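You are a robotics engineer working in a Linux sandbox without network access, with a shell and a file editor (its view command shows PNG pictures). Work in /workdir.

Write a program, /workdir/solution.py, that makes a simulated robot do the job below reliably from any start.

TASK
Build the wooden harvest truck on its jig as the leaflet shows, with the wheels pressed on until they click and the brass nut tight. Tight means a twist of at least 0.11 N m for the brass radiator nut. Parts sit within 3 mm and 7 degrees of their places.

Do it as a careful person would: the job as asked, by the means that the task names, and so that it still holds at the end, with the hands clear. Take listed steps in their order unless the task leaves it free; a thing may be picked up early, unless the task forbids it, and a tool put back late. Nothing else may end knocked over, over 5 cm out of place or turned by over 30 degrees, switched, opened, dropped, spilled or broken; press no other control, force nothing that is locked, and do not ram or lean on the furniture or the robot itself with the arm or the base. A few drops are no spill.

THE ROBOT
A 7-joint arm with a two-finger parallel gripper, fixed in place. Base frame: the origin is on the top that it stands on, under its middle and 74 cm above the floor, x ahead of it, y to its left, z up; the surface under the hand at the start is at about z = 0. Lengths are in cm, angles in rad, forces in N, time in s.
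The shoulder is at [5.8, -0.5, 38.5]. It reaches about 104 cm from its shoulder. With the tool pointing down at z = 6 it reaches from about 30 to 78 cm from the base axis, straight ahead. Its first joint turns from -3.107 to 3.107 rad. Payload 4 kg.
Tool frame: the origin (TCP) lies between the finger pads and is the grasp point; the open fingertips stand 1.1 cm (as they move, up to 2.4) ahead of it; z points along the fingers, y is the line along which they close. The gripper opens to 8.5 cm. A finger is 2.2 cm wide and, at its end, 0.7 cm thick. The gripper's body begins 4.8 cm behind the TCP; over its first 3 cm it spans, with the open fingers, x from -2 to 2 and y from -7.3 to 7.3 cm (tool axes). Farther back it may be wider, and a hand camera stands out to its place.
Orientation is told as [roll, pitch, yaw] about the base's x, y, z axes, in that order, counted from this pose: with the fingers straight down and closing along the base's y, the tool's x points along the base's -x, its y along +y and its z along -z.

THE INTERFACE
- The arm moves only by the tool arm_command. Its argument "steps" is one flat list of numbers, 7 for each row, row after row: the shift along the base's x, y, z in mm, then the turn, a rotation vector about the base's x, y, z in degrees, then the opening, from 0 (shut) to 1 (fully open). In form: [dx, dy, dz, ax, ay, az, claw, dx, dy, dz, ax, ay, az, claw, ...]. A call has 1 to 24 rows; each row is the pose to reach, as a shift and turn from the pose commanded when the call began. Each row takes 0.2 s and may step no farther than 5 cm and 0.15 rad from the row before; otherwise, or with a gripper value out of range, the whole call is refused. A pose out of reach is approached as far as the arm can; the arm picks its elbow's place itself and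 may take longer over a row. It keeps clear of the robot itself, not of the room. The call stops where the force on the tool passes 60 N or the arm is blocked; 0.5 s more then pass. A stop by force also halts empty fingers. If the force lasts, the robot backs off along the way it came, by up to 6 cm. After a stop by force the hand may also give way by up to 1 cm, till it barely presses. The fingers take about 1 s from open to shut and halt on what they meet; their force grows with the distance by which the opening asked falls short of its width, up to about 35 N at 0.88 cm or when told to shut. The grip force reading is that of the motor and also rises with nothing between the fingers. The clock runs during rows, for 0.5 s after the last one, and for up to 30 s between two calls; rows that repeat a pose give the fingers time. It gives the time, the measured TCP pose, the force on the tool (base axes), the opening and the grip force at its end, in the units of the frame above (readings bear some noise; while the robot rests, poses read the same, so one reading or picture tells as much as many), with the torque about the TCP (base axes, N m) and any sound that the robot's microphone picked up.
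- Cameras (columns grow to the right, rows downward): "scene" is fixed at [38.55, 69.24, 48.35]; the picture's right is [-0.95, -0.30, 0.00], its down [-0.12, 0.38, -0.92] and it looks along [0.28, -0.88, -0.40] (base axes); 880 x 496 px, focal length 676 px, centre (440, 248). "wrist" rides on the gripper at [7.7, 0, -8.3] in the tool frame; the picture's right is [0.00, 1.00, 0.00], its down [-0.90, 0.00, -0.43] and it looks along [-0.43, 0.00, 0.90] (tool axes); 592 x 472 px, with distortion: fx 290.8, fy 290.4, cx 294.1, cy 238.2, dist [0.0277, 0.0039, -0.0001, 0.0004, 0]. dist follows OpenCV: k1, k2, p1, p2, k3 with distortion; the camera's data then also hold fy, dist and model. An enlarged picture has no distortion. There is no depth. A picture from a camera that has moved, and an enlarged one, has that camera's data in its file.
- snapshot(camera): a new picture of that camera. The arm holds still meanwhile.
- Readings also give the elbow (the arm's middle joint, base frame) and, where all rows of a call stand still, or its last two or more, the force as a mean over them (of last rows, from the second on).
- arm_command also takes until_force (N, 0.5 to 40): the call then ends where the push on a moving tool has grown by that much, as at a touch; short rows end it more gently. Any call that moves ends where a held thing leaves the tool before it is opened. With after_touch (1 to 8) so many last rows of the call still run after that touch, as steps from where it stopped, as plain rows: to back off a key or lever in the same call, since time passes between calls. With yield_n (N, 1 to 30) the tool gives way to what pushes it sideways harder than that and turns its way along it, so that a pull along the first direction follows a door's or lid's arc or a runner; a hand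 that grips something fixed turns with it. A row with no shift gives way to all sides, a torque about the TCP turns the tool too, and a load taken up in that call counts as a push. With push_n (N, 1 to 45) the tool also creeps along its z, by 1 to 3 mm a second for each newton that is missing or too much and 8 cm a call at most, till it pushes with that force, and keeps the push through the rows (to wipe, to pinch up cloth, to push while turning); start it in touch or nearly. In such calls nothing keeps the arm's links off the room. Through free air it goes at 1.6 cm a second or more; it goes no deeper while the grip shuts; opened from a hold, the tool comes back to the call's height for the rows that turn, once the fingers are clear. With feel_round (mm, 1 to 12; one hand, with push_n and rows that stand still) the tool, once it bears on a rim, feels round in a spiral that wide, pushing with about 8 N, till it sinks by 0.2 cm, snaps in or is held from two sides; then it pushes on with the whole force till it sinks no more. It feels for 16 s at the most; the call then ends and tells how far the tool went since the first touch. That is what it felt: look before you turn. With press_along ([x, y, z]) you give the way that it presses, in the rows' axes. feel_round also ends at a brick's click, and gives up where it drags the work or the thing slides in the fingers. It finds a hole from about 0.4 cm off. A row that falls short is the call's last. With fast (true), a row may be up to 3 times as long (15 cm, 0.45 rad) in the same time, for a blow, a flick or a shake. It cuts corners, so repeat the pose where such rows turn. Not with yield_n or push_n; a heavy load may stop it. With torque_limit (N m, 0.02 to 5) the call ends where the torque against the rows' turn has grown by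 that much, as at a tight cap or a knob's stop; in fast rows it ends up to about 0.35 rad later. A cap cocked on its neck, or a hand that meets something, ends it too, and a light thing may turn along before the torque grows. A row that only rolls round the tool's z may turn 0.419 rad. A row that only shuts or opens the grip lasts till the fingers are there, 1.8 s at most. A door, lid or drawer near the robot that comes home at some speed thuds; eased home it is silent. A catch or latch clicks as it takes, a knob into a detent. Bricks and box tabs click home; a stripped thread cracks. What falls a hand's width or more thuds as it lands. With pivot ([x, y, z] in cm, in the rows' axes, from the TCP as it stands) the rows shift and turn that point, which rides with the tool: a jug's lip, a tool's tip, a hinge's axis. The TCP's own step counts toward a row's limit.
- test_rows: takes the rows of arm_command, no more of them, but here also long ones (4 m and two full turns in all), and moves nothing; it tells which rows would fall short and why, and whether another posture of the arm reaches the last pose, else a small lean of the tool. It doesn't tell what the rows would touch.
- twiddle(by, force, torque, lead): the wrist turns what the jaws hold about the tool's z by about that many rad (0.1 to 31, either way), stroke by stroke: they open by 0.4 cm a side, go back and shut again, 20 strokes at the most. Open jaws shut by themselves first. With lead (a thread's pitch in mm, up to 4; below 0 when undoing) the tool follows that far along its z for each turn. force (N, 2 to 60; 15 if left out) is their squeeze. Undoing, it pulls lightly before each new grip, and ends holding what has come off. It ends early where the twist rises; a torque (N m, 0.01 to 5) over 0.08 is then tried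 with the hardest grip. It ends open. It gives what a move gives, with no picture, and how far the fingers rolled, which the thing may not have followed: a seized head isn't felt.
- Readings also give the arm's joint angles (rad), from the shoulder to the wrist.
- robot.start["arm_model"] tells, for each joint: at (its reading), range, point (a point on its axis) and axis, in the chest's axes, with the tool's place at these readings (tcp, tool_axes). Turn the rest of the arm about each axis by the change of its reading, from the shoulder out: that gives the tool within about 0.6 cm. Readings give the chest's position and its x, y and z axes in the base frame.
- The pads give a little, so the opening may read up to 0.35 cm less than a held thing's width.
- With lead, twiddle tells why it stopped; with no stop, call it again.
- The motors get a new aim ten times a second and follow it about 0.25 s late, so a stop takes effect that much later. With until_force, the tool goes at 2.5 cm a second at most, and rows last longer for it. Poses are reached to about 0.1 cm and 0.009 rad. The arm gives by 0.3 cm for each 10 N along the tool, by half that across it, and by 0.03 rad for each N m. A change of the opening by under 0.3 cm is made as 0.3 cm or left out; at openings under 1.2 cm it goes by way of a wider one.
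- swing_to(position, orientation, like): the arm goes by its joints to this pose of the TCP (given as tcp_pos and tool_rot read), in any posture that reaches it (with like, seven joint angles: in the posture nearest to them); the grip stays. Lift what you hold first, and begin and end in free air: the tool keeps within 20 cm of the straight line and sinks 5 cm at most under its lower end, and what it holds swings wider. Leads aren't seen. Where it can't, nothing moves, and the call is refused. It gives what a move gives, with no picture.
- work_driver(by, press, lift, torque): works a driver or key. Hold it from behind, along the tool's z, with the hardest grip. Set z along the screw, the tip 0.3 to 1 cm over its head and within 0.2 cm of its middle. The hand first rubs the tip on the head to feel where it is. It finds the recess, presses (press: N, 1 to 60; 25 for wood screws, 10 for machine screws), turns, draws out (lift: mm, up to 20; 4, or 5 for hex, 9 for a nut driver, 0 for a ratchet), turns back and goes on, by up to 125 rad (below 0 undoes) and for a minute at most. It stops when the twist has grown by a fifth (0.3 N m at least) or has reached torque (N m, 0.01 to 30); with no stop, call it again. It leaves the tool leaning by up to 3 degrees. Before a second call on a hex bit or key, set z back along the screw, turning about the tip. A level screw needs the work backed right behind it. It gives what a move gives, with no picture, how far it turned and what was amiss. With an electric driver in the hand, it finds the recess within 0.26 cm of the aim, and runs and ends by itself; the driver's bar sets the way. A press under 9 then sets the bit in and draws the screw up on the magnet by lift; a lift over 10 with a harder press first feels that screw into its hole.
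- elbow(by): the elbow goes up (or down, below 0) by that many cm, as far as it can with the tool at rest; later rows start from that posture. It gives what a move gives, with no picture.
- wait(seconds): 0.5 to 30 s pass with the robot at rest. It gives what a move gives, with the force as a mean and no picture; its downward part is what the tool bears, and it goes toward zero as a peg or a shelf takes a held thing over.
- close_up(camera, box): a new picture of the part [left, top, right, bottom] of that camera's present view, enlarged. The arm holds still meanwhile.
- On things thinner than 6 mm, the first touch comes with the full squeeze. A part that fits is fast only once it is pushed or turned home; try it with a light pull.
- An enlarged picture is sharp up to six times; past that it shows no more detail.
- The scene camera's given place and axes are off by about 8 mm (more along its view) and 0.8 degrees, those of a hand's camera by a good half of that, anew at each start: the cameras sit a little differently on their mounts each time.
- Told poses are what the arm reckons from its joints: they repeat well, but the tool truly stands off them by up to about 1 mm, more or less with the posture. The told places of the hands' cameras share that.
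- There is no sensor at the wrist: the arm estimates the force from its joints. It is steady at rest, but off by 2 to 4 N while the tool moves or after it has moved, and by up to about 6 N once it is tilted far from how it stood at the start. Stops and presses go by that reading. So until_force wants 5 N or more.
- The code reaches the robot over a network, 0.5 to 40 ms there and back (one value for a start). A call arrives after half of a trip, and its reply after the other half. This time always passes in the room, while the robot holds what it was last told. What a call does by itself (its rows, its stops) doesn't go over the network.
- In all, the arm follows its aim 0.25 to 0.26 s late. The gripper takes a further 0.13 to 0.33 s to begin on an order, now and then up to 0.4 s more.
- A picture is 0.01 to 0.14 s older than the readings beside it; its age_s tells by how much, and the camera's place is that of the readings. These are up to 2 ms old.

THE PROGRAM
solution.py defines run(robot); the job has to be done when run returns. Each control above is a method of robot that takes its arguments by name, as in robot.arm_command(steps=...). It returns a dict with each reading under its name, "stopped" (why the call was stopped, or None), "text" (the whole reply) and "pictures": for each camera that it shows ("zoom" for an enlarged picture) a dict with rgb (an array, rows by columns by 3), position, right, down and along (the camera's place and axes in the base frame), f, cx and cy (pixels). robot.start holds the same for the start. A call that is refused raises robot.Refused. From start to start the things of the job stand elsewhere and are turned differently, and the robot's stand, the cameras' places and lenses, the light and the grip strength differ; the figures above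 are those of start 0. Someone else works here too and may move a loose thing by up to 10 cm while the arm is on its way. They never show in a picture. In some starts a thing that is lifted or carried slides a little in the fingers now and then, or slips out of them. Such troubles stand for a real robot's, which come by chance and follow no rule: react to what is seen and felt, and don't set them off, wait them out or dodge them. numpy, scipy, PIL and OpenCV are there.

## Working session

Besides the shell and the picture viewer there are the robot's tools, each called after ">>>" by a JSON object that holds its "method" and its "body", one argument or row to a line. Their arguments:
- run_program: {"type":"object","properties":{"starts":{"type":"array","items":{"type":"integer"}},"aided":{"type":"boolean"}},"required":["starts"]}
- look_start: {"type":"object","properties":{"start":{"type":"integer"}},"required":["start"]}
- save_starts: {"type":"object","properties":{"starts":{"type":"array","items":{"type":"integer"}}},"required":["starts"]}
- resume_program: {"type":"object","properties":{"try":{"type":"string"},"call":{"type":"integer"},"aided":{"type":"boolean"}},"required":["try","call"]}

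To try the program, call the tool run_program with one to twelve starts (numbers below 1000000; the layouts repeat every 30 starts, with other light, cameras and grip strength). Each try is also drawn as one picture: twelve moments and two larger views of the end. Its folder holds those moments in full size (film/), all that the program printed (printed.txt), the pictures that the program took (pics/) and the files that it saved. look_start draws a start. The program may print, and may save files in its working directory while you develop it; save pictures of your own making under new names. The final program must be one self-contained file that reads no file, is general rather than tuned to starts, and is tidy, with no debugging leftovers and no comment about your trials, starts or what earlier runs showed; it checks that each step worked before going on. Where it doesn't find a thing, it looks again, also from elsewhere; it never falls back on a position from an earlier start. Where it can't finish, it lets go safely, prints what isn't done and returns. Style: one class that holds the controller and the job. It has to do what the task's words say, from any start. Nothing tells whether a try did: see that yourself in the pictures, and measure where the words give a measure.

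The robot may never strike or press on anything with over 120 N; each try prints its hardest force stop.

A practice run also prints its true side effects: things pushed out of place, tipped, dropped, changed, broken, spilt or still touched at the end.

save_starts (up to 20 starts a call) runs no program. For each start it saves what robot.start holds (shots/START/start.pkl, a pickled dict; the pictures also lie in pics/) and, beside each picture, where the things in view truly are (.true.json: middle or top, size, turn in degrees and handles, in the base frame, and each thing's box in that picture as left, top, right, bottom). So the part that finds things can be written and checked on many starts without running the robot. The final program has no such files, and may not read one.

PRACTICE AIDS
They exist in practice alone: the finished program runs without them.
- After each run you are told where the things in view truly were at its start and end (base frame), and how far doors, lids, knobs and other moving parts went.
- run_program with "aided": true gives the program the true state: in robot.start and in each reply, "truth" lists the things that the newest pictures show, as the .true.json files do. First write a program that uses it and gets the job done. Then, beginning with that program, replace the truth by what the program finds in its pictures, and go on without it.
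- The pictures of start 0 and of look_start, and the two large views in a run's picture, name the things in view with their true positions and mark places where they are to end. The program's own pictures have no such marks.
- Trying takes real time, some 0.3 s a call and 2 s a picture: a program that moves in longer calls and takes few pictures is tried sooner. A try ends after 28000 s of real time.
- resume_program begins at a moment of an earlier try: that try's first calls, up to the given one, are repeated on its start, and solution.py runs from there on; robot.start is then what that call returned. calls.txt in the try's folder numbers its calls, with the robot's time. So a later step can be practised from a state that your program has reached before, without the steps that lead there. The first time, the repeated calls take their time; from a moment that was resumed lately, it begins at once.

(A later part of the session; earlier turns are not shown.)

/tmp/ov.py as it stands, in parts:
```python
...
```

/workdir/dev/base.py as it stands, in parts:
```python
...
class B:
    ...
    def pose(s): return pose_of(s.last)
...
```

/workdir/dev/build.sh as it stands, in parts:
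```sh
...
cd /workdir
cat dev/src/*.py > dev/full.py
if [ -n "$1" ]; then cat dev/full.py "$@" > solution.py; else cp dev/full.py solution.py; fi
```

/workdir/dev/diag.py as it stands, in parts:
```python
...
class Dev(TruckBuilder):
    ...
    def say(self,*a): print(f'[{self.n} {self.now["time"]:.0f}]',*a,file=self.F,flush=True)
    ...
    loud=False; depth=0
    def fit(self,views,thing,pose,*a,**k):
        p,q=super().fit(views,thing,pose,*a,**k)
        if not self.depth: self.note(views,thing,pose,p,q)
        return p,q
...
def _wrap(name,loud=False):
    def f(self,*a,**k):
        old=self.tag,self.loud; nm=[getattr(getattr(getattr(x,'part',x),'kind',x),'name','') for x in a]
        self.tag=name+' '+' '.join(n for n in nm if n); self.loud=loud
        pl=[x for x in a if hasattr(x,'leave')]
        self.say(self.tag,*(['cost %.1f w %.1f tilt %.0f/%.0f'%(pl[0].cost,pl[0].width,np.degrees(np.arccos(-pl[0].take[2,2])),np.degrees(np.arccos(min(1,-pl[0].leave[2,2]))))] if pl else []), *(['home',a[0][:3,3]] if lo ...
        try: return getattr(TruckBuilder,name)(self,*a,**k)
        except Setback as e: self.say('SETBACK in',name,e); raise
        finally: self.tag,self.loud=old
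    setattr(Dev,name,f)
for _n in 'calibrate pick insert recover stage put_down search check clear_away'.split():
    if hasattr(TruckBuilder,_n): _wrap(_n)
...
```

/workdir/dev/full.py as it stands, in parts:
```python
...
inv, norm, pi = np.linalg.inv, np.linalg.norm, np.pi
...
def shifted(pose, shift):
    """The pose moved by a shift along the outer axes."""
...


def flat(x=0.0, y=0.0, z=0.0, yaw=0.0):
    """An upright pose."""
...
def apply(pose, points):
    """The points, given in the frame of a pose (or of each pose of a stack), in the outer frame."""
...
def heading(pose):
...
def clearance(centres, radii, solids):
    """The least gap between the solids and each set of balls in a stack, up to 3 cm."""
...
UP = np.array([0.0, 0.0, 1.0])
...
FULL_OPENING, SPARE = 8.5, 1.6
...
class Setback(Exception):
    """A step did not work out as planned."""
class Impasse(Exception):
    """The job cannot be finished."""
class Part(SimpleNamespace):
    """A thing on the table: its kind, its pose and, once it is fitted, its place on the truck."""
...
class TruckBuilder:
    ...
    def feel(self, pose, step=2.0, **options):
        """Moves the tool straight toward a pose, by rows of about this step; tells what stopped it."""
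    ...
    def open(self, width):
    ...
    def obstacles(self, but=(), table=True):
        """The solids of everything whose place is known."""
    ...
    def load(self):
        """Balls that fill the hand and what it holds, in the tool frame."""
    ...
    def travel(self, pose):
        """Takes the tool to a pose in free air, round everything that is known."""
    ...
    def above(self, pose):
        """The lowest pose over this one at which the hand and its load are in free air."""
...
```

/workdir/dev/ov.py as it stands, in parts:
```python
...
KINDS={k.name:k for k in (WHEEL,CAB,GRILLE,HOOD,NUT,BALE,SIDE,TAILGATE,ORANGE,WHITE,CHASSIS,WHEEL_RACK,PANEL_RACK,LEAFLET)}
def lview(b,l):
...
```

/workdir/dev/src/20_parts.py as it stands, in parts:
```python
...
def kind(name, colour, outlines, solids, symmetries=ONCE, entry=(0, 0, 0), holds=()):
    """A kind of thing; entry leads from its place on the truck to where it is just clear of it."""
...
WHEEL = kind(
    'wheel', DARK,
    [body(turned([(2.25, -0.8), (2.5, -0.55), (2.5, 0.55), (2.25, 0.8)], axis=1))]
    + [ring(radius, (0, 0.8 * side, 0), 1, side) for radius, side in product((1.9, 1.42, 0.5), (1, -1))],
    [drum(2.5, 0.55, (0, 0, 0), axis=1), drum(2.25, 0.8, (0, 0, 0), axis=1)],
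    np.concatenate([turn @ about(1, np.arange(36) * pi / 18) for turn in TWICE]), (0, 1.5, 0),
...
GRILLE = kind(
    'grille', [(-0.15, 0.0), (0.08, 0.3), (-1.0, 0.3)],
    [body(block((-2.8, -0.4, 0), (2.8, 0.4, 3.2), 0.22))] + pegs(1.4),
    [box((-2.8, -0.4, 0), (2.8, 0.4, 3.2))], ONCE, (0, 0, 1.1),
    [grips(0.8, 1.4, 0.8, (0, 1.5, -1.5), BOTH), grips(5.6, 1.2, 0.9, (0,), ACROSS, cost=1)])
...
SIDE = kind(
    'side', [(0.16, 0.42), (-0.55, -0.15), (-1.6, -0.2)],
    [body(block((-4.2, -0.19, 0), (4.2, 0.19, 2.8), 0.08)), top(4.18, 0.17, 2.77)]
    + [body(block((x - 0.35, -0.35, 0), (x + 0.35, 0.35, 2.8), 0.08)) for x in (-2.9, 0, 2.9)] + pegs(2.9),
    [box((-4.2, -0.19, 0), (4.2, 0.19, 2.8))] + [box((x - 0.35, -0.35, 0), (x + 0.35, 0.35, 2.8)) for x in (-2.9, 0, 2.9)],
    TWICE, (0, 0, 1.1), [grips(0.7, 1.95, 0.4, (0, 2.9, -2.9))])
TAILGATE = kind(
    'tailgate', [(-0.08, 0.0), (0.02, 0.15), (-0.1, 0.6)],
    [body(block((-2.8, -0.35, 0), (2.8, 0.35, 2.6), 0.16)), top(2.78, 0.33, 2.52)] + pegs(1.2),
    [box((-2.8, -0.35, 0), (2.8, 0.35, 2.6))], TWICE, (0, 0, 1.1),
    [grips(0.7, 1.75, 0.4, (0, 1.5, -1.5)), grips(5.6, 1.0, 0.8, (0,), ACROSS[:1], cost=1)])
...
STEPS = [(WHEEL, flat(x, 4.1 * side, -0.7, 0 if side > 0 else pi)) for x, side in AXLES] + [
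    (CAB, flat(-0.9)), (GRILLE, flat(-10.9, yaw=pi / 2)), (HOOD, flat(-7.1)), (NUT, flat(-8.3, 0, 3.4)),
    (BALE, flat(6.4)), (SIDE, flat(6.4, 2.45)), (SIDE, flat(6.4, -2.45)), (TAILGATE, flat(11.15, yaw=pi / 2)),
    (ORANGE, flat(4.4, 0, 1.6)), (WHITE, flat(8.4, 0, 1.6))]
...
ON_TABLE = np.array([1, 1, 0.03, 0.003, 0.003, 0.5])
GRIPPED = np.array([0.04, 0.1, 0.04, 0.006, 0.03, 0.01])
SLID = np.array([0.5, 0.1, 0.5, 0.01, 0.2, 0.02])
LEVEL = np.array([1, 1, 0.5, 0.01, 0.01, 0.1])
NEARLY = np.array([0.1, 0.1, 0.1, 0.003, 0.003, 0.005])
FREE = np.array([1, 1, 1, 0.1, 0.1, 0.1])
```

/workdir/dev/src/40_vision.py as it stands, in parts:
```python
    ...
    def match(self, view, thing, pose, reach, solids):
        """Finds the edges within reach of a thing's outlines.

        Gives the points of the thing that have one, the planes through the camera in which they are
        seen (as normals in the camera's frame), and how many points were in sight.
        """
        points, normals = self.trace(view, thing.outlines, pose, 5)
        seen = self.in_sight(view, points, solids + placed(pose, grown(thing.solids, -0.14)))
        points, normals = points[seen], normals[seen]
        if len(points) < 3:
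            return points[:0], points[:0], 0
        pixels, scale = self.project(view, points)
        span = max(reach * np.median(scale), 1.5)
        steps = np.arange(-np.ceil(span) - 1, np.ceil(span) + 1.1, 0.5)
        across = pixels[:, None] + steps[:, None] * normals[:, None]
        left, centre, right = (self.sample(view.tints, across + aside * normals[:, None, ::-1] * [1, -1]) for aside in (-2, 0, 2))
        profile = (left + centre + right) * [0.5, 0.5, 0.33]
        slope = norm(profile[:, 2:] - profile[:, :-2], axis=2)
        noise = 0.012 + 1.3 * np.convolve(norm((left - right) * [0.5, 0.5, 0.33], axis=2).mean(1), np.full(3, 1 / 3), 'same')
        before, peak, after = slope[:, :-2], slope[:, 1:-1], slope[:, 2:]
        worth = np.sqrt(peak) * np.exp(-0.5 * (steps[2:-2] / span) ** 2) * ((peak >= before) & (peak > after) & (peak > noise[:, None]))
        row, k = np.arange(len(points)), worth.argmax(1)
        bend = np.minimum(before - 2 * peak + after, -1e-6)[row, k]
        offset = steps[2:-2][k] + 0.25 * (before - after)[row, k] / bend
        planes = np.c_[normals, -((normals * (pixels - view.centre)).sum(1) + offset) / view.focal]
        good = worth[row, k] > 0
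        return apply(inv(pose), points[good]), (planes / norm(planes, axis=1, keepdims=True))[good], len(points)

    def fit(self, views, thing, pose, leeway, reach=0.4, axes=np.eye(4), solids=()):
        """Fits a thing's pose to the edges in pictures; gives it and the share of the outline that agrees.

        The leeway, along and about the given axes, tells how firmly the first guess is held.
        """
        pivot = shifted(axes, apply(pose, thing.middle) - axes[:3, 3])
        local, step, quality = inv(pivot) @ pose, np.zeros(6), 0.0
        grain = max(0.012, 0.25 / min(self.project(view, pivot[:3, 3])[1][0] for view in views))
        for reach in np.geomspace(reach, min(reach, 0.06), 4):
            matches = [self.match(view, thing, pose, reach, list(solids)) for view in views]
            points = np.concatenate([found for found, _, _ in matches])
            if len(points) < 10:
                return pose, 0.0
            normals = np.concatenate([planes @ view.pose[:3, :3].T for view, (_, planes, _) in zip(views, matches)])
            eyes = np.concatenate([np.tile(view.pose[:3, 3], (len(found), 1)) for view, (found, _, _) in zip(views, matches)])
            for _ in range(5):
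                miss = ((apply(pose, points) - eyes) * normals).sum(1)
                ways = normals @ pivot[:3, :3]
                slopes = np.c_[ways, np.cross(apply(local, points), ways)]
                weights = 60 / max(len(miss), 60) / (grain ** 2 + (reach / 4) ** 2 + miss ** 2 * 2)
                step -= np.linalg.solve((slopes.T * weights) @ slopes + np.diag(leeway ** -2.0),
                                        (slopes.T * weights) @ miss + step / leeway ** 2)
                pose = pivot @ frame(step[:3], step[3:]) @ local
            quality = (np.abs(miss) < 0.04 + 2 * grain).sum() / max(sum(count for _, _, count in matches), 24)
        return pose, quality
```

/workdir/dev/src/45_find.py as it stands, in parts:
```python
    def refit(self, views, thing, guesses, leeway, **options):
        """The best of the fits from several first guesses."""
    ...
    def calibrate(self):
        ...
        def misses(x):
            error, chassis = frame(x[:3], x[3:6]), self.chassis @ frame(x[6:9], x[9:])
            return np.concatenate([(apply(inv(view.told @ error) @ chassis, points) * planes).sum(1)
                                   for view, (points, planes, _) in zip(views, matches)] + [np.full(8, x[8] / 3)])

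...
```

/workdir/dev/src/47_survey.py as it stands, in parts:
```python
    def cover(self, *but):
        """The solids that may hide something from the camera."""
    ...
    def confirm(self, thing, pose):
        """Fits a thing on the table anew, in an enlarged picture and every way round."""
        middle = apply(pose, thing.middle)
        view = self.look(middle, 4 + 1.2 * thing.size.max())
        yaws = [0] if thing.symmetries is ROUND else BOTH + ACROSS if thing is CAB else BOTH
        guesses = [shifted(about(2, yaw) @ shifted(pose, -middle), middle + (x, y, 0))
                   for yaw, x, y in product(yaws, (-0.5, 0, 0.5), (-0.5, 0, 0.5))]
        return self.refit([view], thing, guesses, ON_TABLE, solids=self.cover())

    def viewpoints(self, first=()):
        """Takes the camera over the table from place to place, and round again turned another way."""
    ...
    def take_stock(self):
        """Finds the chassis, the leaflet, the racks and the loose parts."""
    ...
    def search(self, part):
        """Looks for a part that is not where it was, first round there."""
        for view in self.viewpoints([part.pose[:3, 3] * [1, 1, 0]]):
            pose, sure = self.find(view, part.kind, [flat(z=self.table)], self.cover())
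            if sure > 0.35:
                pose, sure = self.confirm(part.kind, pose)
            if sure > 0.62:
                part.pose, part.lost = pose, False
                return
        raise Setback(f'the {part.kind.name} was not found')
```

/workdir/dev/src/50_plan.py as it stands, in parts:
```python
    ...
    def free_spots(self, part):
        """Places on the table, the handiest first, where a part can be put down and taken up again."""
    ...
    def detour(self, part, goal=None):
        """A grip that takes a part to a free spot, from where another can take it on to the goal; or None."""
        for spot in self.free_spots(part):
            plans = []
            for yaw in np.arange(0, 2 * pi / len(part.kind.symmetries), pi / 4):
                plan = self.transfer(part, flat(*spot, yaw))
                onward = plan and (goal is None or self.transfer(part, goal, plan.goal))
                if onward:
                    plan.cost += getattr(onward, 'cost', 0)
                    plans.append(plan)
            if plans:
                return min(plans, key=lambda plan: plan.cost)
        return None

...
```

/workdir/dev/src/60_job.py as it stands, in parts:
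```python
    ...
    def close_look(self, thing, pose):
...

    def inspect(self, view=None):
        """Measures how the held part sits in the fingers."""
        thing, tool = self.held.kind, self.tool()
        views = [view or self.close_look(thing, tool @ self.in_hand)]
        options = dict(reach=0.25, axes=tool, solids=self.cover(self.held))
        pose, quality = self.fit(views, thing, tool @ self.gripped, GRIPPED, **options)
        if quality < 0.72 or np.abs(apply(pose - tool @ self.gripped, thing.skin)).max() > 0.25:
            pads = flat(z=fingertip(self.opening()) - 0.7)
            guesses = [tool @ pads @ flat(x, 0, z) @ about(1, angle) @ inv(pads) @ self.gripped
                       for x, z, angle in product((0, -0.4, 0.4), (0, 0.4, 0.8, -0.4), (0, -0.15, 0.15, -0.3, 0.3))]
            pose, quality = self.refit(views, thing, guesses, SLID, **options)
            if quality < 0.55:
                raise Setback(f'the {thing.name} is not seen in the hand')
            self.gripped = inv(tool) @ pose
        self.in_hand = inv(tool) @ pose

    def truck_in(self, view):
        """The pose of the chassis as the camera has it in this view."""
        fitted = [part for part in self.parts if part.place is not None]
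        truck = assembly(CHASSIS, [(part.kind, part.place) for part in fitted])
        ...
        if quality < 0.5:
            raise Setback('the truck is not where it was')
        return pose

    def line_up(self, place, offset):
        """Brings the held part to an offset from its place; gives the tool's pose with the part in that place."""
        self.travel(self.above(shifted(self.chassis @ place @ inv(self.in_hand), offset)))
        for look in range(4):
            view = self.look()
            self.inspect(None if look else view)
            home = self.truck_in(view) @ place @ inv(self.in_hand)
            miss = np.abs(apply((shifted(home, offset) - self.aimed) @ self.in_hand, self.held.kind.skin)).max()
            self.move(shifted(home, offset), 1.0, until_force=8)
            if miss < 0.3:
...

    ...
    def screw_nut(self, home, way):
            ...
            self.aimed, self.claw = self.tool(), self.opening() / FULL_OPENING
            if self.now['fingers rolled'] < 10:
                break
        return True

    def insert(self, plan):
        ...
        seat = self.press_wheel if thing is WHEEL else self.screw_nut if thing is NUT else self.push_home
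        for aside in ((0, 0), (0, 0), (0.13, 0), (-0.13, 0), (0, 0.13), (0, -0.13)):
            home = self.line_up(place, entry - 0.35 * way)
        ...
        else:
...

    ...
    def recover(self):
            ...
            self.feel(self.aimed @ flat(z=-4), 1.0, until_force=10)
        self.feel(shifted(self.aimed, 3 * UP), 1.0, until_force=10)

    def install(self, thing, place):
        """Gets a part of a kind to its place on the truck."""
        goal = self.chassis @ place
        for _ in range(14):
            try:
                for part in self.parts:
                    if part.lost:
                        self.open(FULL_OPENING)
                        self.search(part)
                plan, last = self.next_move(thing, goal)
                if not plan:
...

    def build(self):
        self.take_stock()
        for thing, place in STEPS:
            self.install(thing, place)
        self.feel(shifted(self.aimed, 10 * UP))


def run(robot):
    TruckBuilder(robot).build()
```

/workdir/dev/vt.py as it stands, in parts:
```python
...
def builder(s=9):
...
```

```bash
cd /workdir && python - <<'EOF'
import re
def sub(f,a,b,n=1):
    s=open('dev/src/'+f).read(); assert s.count(a)>=1,(f,a); open('dev/src/'+f,'w').write(s.replace(a,b) if n==0 else s.replace(a,b,n))
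sub('40_vision.py','''        Gives the points of the thing that have one, the planes through the camera in which they are
        seen (as normals in the camera's frame), and how many points were in sight.
''','''        Gives the points of the thing that have one, the planes through the camera in which they are
        seen (as normals in the camera's frame), their votes, and the number of points in sight. An
        edge that runs in a rare direction has a larger vote.
''')
sub('40_vision.py','return points[:0], points[:0], 0','return SimpleNamespace(points=points[:0], planes=points[:0], votes=np.zeros(0), count=0)')
sub('40_vision.py','''        return apply(inv(pose), points[good]), (planes / norm(planes, axis=1, keepdims=True))[good], len(points)
''','''        votes = (2 + ((normals @ normals.T) ** 8).sum(1)) ** -0.7
        return SimpleNamespace(points=apply(inv(pose), points[good]), votes=votes[good] / votes.mean(), count=len(points),
                               planes=(planes / norm(planes, axis=1, keepdims=True))[good])
''')
sub('40_vision.py','np.concatenate([found for found, _, _ in matches])','np.concatenate([found.points for found in matches])')
sub('40_vision.py','''np.concatenate([planes @ view.pose[:3, :3].T for view, (_, planes, _) in zip(views, matches)])''','''np.concatenate([found.planes @ view.pose[:3, :3].T for view, found in zip(views, matches)])''')
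sub('40_vision.py','''np.concatenate([np.tile(view.pose[:3, 3], (len(found), 1)) for view, (found, _, _) in zip(views, matches)])''','''np.repeat([view.pose[:3, 3] for view in views], [len(found.points) for found in matches], 0)''')
sub('40_vision.py','''            quality = (np.abs(miss) < 0.04 + 2 * grain).sum() / max(sum(count for _, _, count in matches), 24)
''','''            votes = np.concatenate([found.votes for found in matches])
            quality = votes[np.abs(miss) < 0.04 + 2 * grain].sum() / max(sum(found.count for found in matches), 24)
''')
sub('45_find.py','''(apply(inv(view.told @ error) @ chassis, points) * planes).sum(1)
                                   for view, (points, planes, _) in zip(views, matches)]''','''(apply(inv(view.told @ error) @ chassis, found.points) * found.planes).sum(1)
                                   for view, found in zip(views, matches)]''')
sub('47_survey.py','''        return self.refit([view], thing, guesses, ON_TABLE, solids=self.cover())
''','''        pose, quality = self.refit([view], thing, guesses, ON_TABLE, solids=self.cover())
        points = apply(pose, np.r_[thing.skin, [thing.middle]])
        return pose, quality * (clearance(points[None], np.zeros(len(points)), self.cover())[0] > -0.5)
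''')
sub('20_parts.py','NEARLY = np.array([0.1, 0.1, 0.1, 0.003, 0.003, 0.005])','NEARLY = np.array([0.1, 0.1, 0.1, 0.003, 0.003, 0.01])')
sub('60_job.py','def inspect(self, view=None):','def inspect(self):')
sub('60_job.py','views = [view or self.close_look(thing, tool @ self.in_hand)]','views = [self.close_look(thing, tool @ self.in_hand)]')
sub('60_job.py','''            pose, quality = self.refit(views, thing, guesses, SLID, **options)
            if quality < 0.55:
                raise Setback(f'the {thing.name} is not seen in the hand')
            self.gripped = inv(tool) @ pose
''','''            slid, better = self.refit(views, thing, guesses, SLID, **options)
            if better > quality + 0.1 or quality >= 0.72:
                pose, quality, self.gripped = slid, better, inv(tool) @ slid
            if quality < 0.5:
                raise Setback(f'the {thing.name} is not seen in the hand')
''')
sub('60_job.py','''            raise Setback('the truck is not where it was')
        return pose
''','''            raise Setback('the truck is not where it was')
        shift = inv(self.chassis) @ pose
        self.chassis = self.chassis @ flat(*shift[:2, 3] / 2, 0, heading(shift) / 2)
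        for part in fitted:
            part.pose = self.chassis @ part.place
        return pose
''')
sub('60_job.py','''        self.travel(self.above(shifted(self.chassis @ place @ inv(self.in_hand), offset)))
        for look in range(4):
            view = self.look()
            self.inspect(None if look else view)
            home = self.truck_in(view) @ place @ inv(self.in_hand)
''','''        for _ in range(4):
            self.inspect()
            home = self.truck_in(self.look()) @ place @ inv(self.in_hand)
''')
sub('60_job.py','''        for aside in ((0, 0), (0, 0), (0.13''','''        self.travel(self.above(shifted(plan.goal @ inv(self.in_hand), entry - 0.35 * way)))
        for aside in ((0, 0), (0, 0), (0.13''')
sub('60_job.py','''        self.feel(shifted(self.aimed, 3 * UP), 1.0, until_force=10)
''','''        self.feel(self.above(self.aimed), 1.0, until_force=10)
''')
sub('60_job.py','''        goal = self.chassis @ place
        for _ in range(14):
            try:
''','''        for _ in range(14):
            goal = self.chassis @ place
            try:
''')
sub('60_job.py','''            if self.now['fingers rolled'] < 10:
                break
        return True''','''            if 'rose to the torque' in self.now['text']:
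                break
        return True''')
sub('50_plan.py','''        for spot in self.free_spots(part):
''','''        for spot in self.free_spots(part) if part.kind not in (WHEEL, GRILLE, SIDE, TAILGATE) else ():
''')
sub('60_job.py','''    def build(self):
        self.take_stock()
        for thing, place in STEPS:
            self.install(thing, place)
''','''    def build(self):
        self.take_stock()
        for thing, place in STEPS:
            try:
                self.install(thing, place)
            except Impasse as impasse:
                print('IMPASSE', impasse)
                if self.held:
                    return
''')
sub('60_job.py','''                for part in self.parts:
                    if part.lost:
                        self.open(FULL_OPENING)
                        self.search(part)
''','''                for part in list(self.parts):
                    if part.lost:
                        self.open(FULL_OPENING)
                        try:
                            self.search(part)
                        except Setback as setback:
                            print(setback)
                            self.parts.remove(part)
                if not any(part.kind is thing and part.place is None for part in self.parts):
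                    raise Impasse(f'no {thing.name}')
''')
sub('47_survey.py','''        for view in self.viewpoints([part.pose[:3, 3] * [1, 1, 0]]):
''','''        for _, view in zip(range(3), self.viewpoints([part.pose[:3, 3] * [1, 1, 0]])):
''')
s=open('dev/diag.py').read()
s=s.replace('''        except Setback as e: self.say('SETBACK in',name,e); raise
''','''        except Setback as e:
            self.say('SETBACK in',name,str(e)[:90],'at',self.now['tcp_pos'],'op',self.now['opening']); raise
''')
s=s.replace('''    def fit(self,views''','''    def search(self,part):
        try: return super().search(part)
        finally:
            for t in self.now.get('truth',[]):
                if t['name'].endswith(part.kind.name.split()[-1]) or (t['tilt'] and 'wheel' not in t['name']): self.say('  TRUTH',t['name'],t['centre'],'yaw',t['yaw'],'tilt',t['tilt'],t['foot_top_z'])
    def fit(self,views''')
s=s.replace("'calibrate pick insert recover stage put_down search check clear_away'","'calibrate pick insert recover stage put_down check clear_away'")
open('dev/diag.py','w').write(s)
EOF
dev/build.sh dev/diag.py
cat > dev/refit_test.py <<'EOF'
# re-scores logged fits with the current code
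exec(open('/workdir/dev/ov.py').read().split("if __name__")[0])
import collections
Q=collections.defaultdict(list)
for r in sys.argv[1:]:
    L=pickle.load(open(f'/workdir/runs/{r}/log.pkl','rb')); b=builder()
    for i,l in enumerate(L):
        if not l['tag'].startswith(('pick','insert')): continue
        v=lview(b,l); b.chassis=l['chassis']; b.screens=l['screens']
        b.parts=[Part(kind=KINDS[n],pose=p,place=pl,lost=lo) for n,p,pl,lo in l['state']]
        for n,g,p,q in l['fits']:
            if n=='chassis': continue
            me=min((x for x in b.parts if x.kind.name==n),key=lambda x:norm((x.pose-p)[:3,3]))
            sol=b.obstacles([x for x in b.parts if x.kind.name==n and (x is me or l['held'])],table=False)
            p2,q2=b.fit([v],KINDS[n],p,GRIPPED,0.1,solids=sol)
            Q[n,l['tag'].split()[0],bool(l['held'])].append((q,q2))
for k,v in sorted(Q.items()): print(k,' '.join('%.2f>%.2f'%x for x in v))
EOF
python dev/refit_test.py 013_start3 013_start6
```

```text
('bale', 'insert', False) 1.00>1.00 1.00>1.00
('bale', 'insert', True) 0.96>0.98 0.97>0.98 0.96>0.99 0.98>0.99
('bale', 'pick', False) 1.00>1.00 0.98>0.99 1.00>1.00 0.99>0.99
('bale', 'pick', True) 0.98>0.98 0.98>0.98
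('cab', 'insert', False) 0.99>1.00 0.99>0.99
('cab', 'insert', True) 1.00>0.99 1.00>1.00 0.99>0.99 0.98>0.99
('cab', 'pick', False) 1.00>1.00 1.00>0.85 0.83>0.87 1.00>1.00
('cab', 'pick', True) 1.00>1.00 0.98>0.98
('grille', 'insert', False) 0.98>0.98 0.97>1.00
('grille', 'insert', True) 0.93>0.93 0.99>1.00 0.91>0.85 0.96>0.97
('grille', 'pick', False) 1.00>1.00 0.98>0.98 0.98>0.97 0.99>0.98
('grille', 'pick', True) 1.00>0.99 1.00>1.00
('hood', 'insert', False) 0.95>0.95 1.00>1.00
('hood', 'insert', True) 1.00>1.00 0.97>0.97 1.00>1.00 0.97>0.97 1.00>1.00 0.98>0.98
('hood', 'pick', False) 0.00>0.00 1.00>1.00 1.00>1.00 1.00>1.00 1.00>1.00 1.00>1.00 1.00>1.00
('hood', 'pick', True) 1.00>1.00 0.99>1.00 0.99>0.99
('nut', 'insert', False) 0.90>0.90 0.89>0.86
('nut', 'insert', True) 0.98>1.00 0.98>0.98 0.98>0.98 0.96>0.96
('nut', 'pick', False) 0.97>0.96 0.99>1.00 0.97>0.96 0.97>0.98
('nut', 'pick', True) 0.99>0.98 0.95>0.97
('orange pumpkin', 'insert', False) 0.87>0.87
('orange pumpkin', 'insert', True) 0.88>0.89 0.90>0.91
('orange pumpkin', 'pick', False) 0.82>0.81 0.83>0.84
('orange pumpkin', 'pick', True) 0.89>0.91
('side', 'insert', False) 0.73>0.73 0.76>0.65 0.81>0.71 0.79>0.72
('side', 'insert', True) 0.78>0.72 0.80>0.73 0.83>0.75 0.77>0.75 0.81>0.71 0.78>0.74 0.76>0.62 0.80>0.75 0.74>0.61 0.81>0.77
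('side', 'pick', False) 0.84>0.80 0.85>0.80 0.86>0.82 0.86>0.84 0.83>0.76 0.84>0.79 0.84>0.80 0.85>0.82
('side', 'pick', True) 0.81>0.79 0.83>0.82 0.83>0.75 0.82>0.77
('tailgate', 'insert', False) 0.96>0.98
('tailgate', 'insert', True) 0.62>0.68 0.90>0.81 0.77>0.63 0.74>0.79 0.86>0.85
('tailgate', 'pick', False) 1.00>0.97 1.00>0.97 0.99>0.96 0.99>0.97
('tailgate', 'pick', True) 0.84>0.82 0.82>0.83
('wheel', 'insert', False) 0.98>0.98 0.98>0.98 1.00>1.00 0.94>0.93 1.00>1.00 0.95>0.94 0.97>0.96 0.92>0.90
('wheel', 'insert', True) 0.99>0.99 0.99>1.00 0.99>0.99 0.99>0.99 0.99>0.98 0.99>0.98 1.00>1.00 1.00>0.99 0.99>0.99 0.98>0.98 0.99>0.99 1.00>1.00 0.99>0.99 1.00>0.99 1.00>1.00 1.00>1.00
('wheel', 'pick', False) 1.00>1.00 1.00>1.00 0.99>0.99 1.00>1.00 1.00>1.00 0.99>1.00 1.00>1.00 0.99>1.00 1.00>1.00 0.98>0.99 0.99>0.99 0.99>0.99 0.99>1.00 0.99>0.99 0.99>0.99 1.00>1.00
('wheel', 'pick', True) 0.99>0.99 0.99>0.98 0.99>0.99 0.99>0.98 1.00>1.00 1.00>1.00 1.00>1.00 1.00>1.00
('white pumpkin', 'insert', False) 0.87>0.87
('white pumpkin', 'insert', True) 0.75>0.78 0.88>0.88
('white pumpkin', 'pick', False) 0.80>0.78 0.78>0.76
('white pumpkin', 'pick', True) 0.80>0.81
```

```bash
cd /workdir && python dev/ov.py 013_start3 "[88,89,92,102]" 2 1.3 >/dev/null; cp /tmp/m.png /tmp/m1.png; python dev/mont.py runs/013_start3/log.pkl "[88,89,92,102]" 2 1.3
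```

```text
(no output)
```

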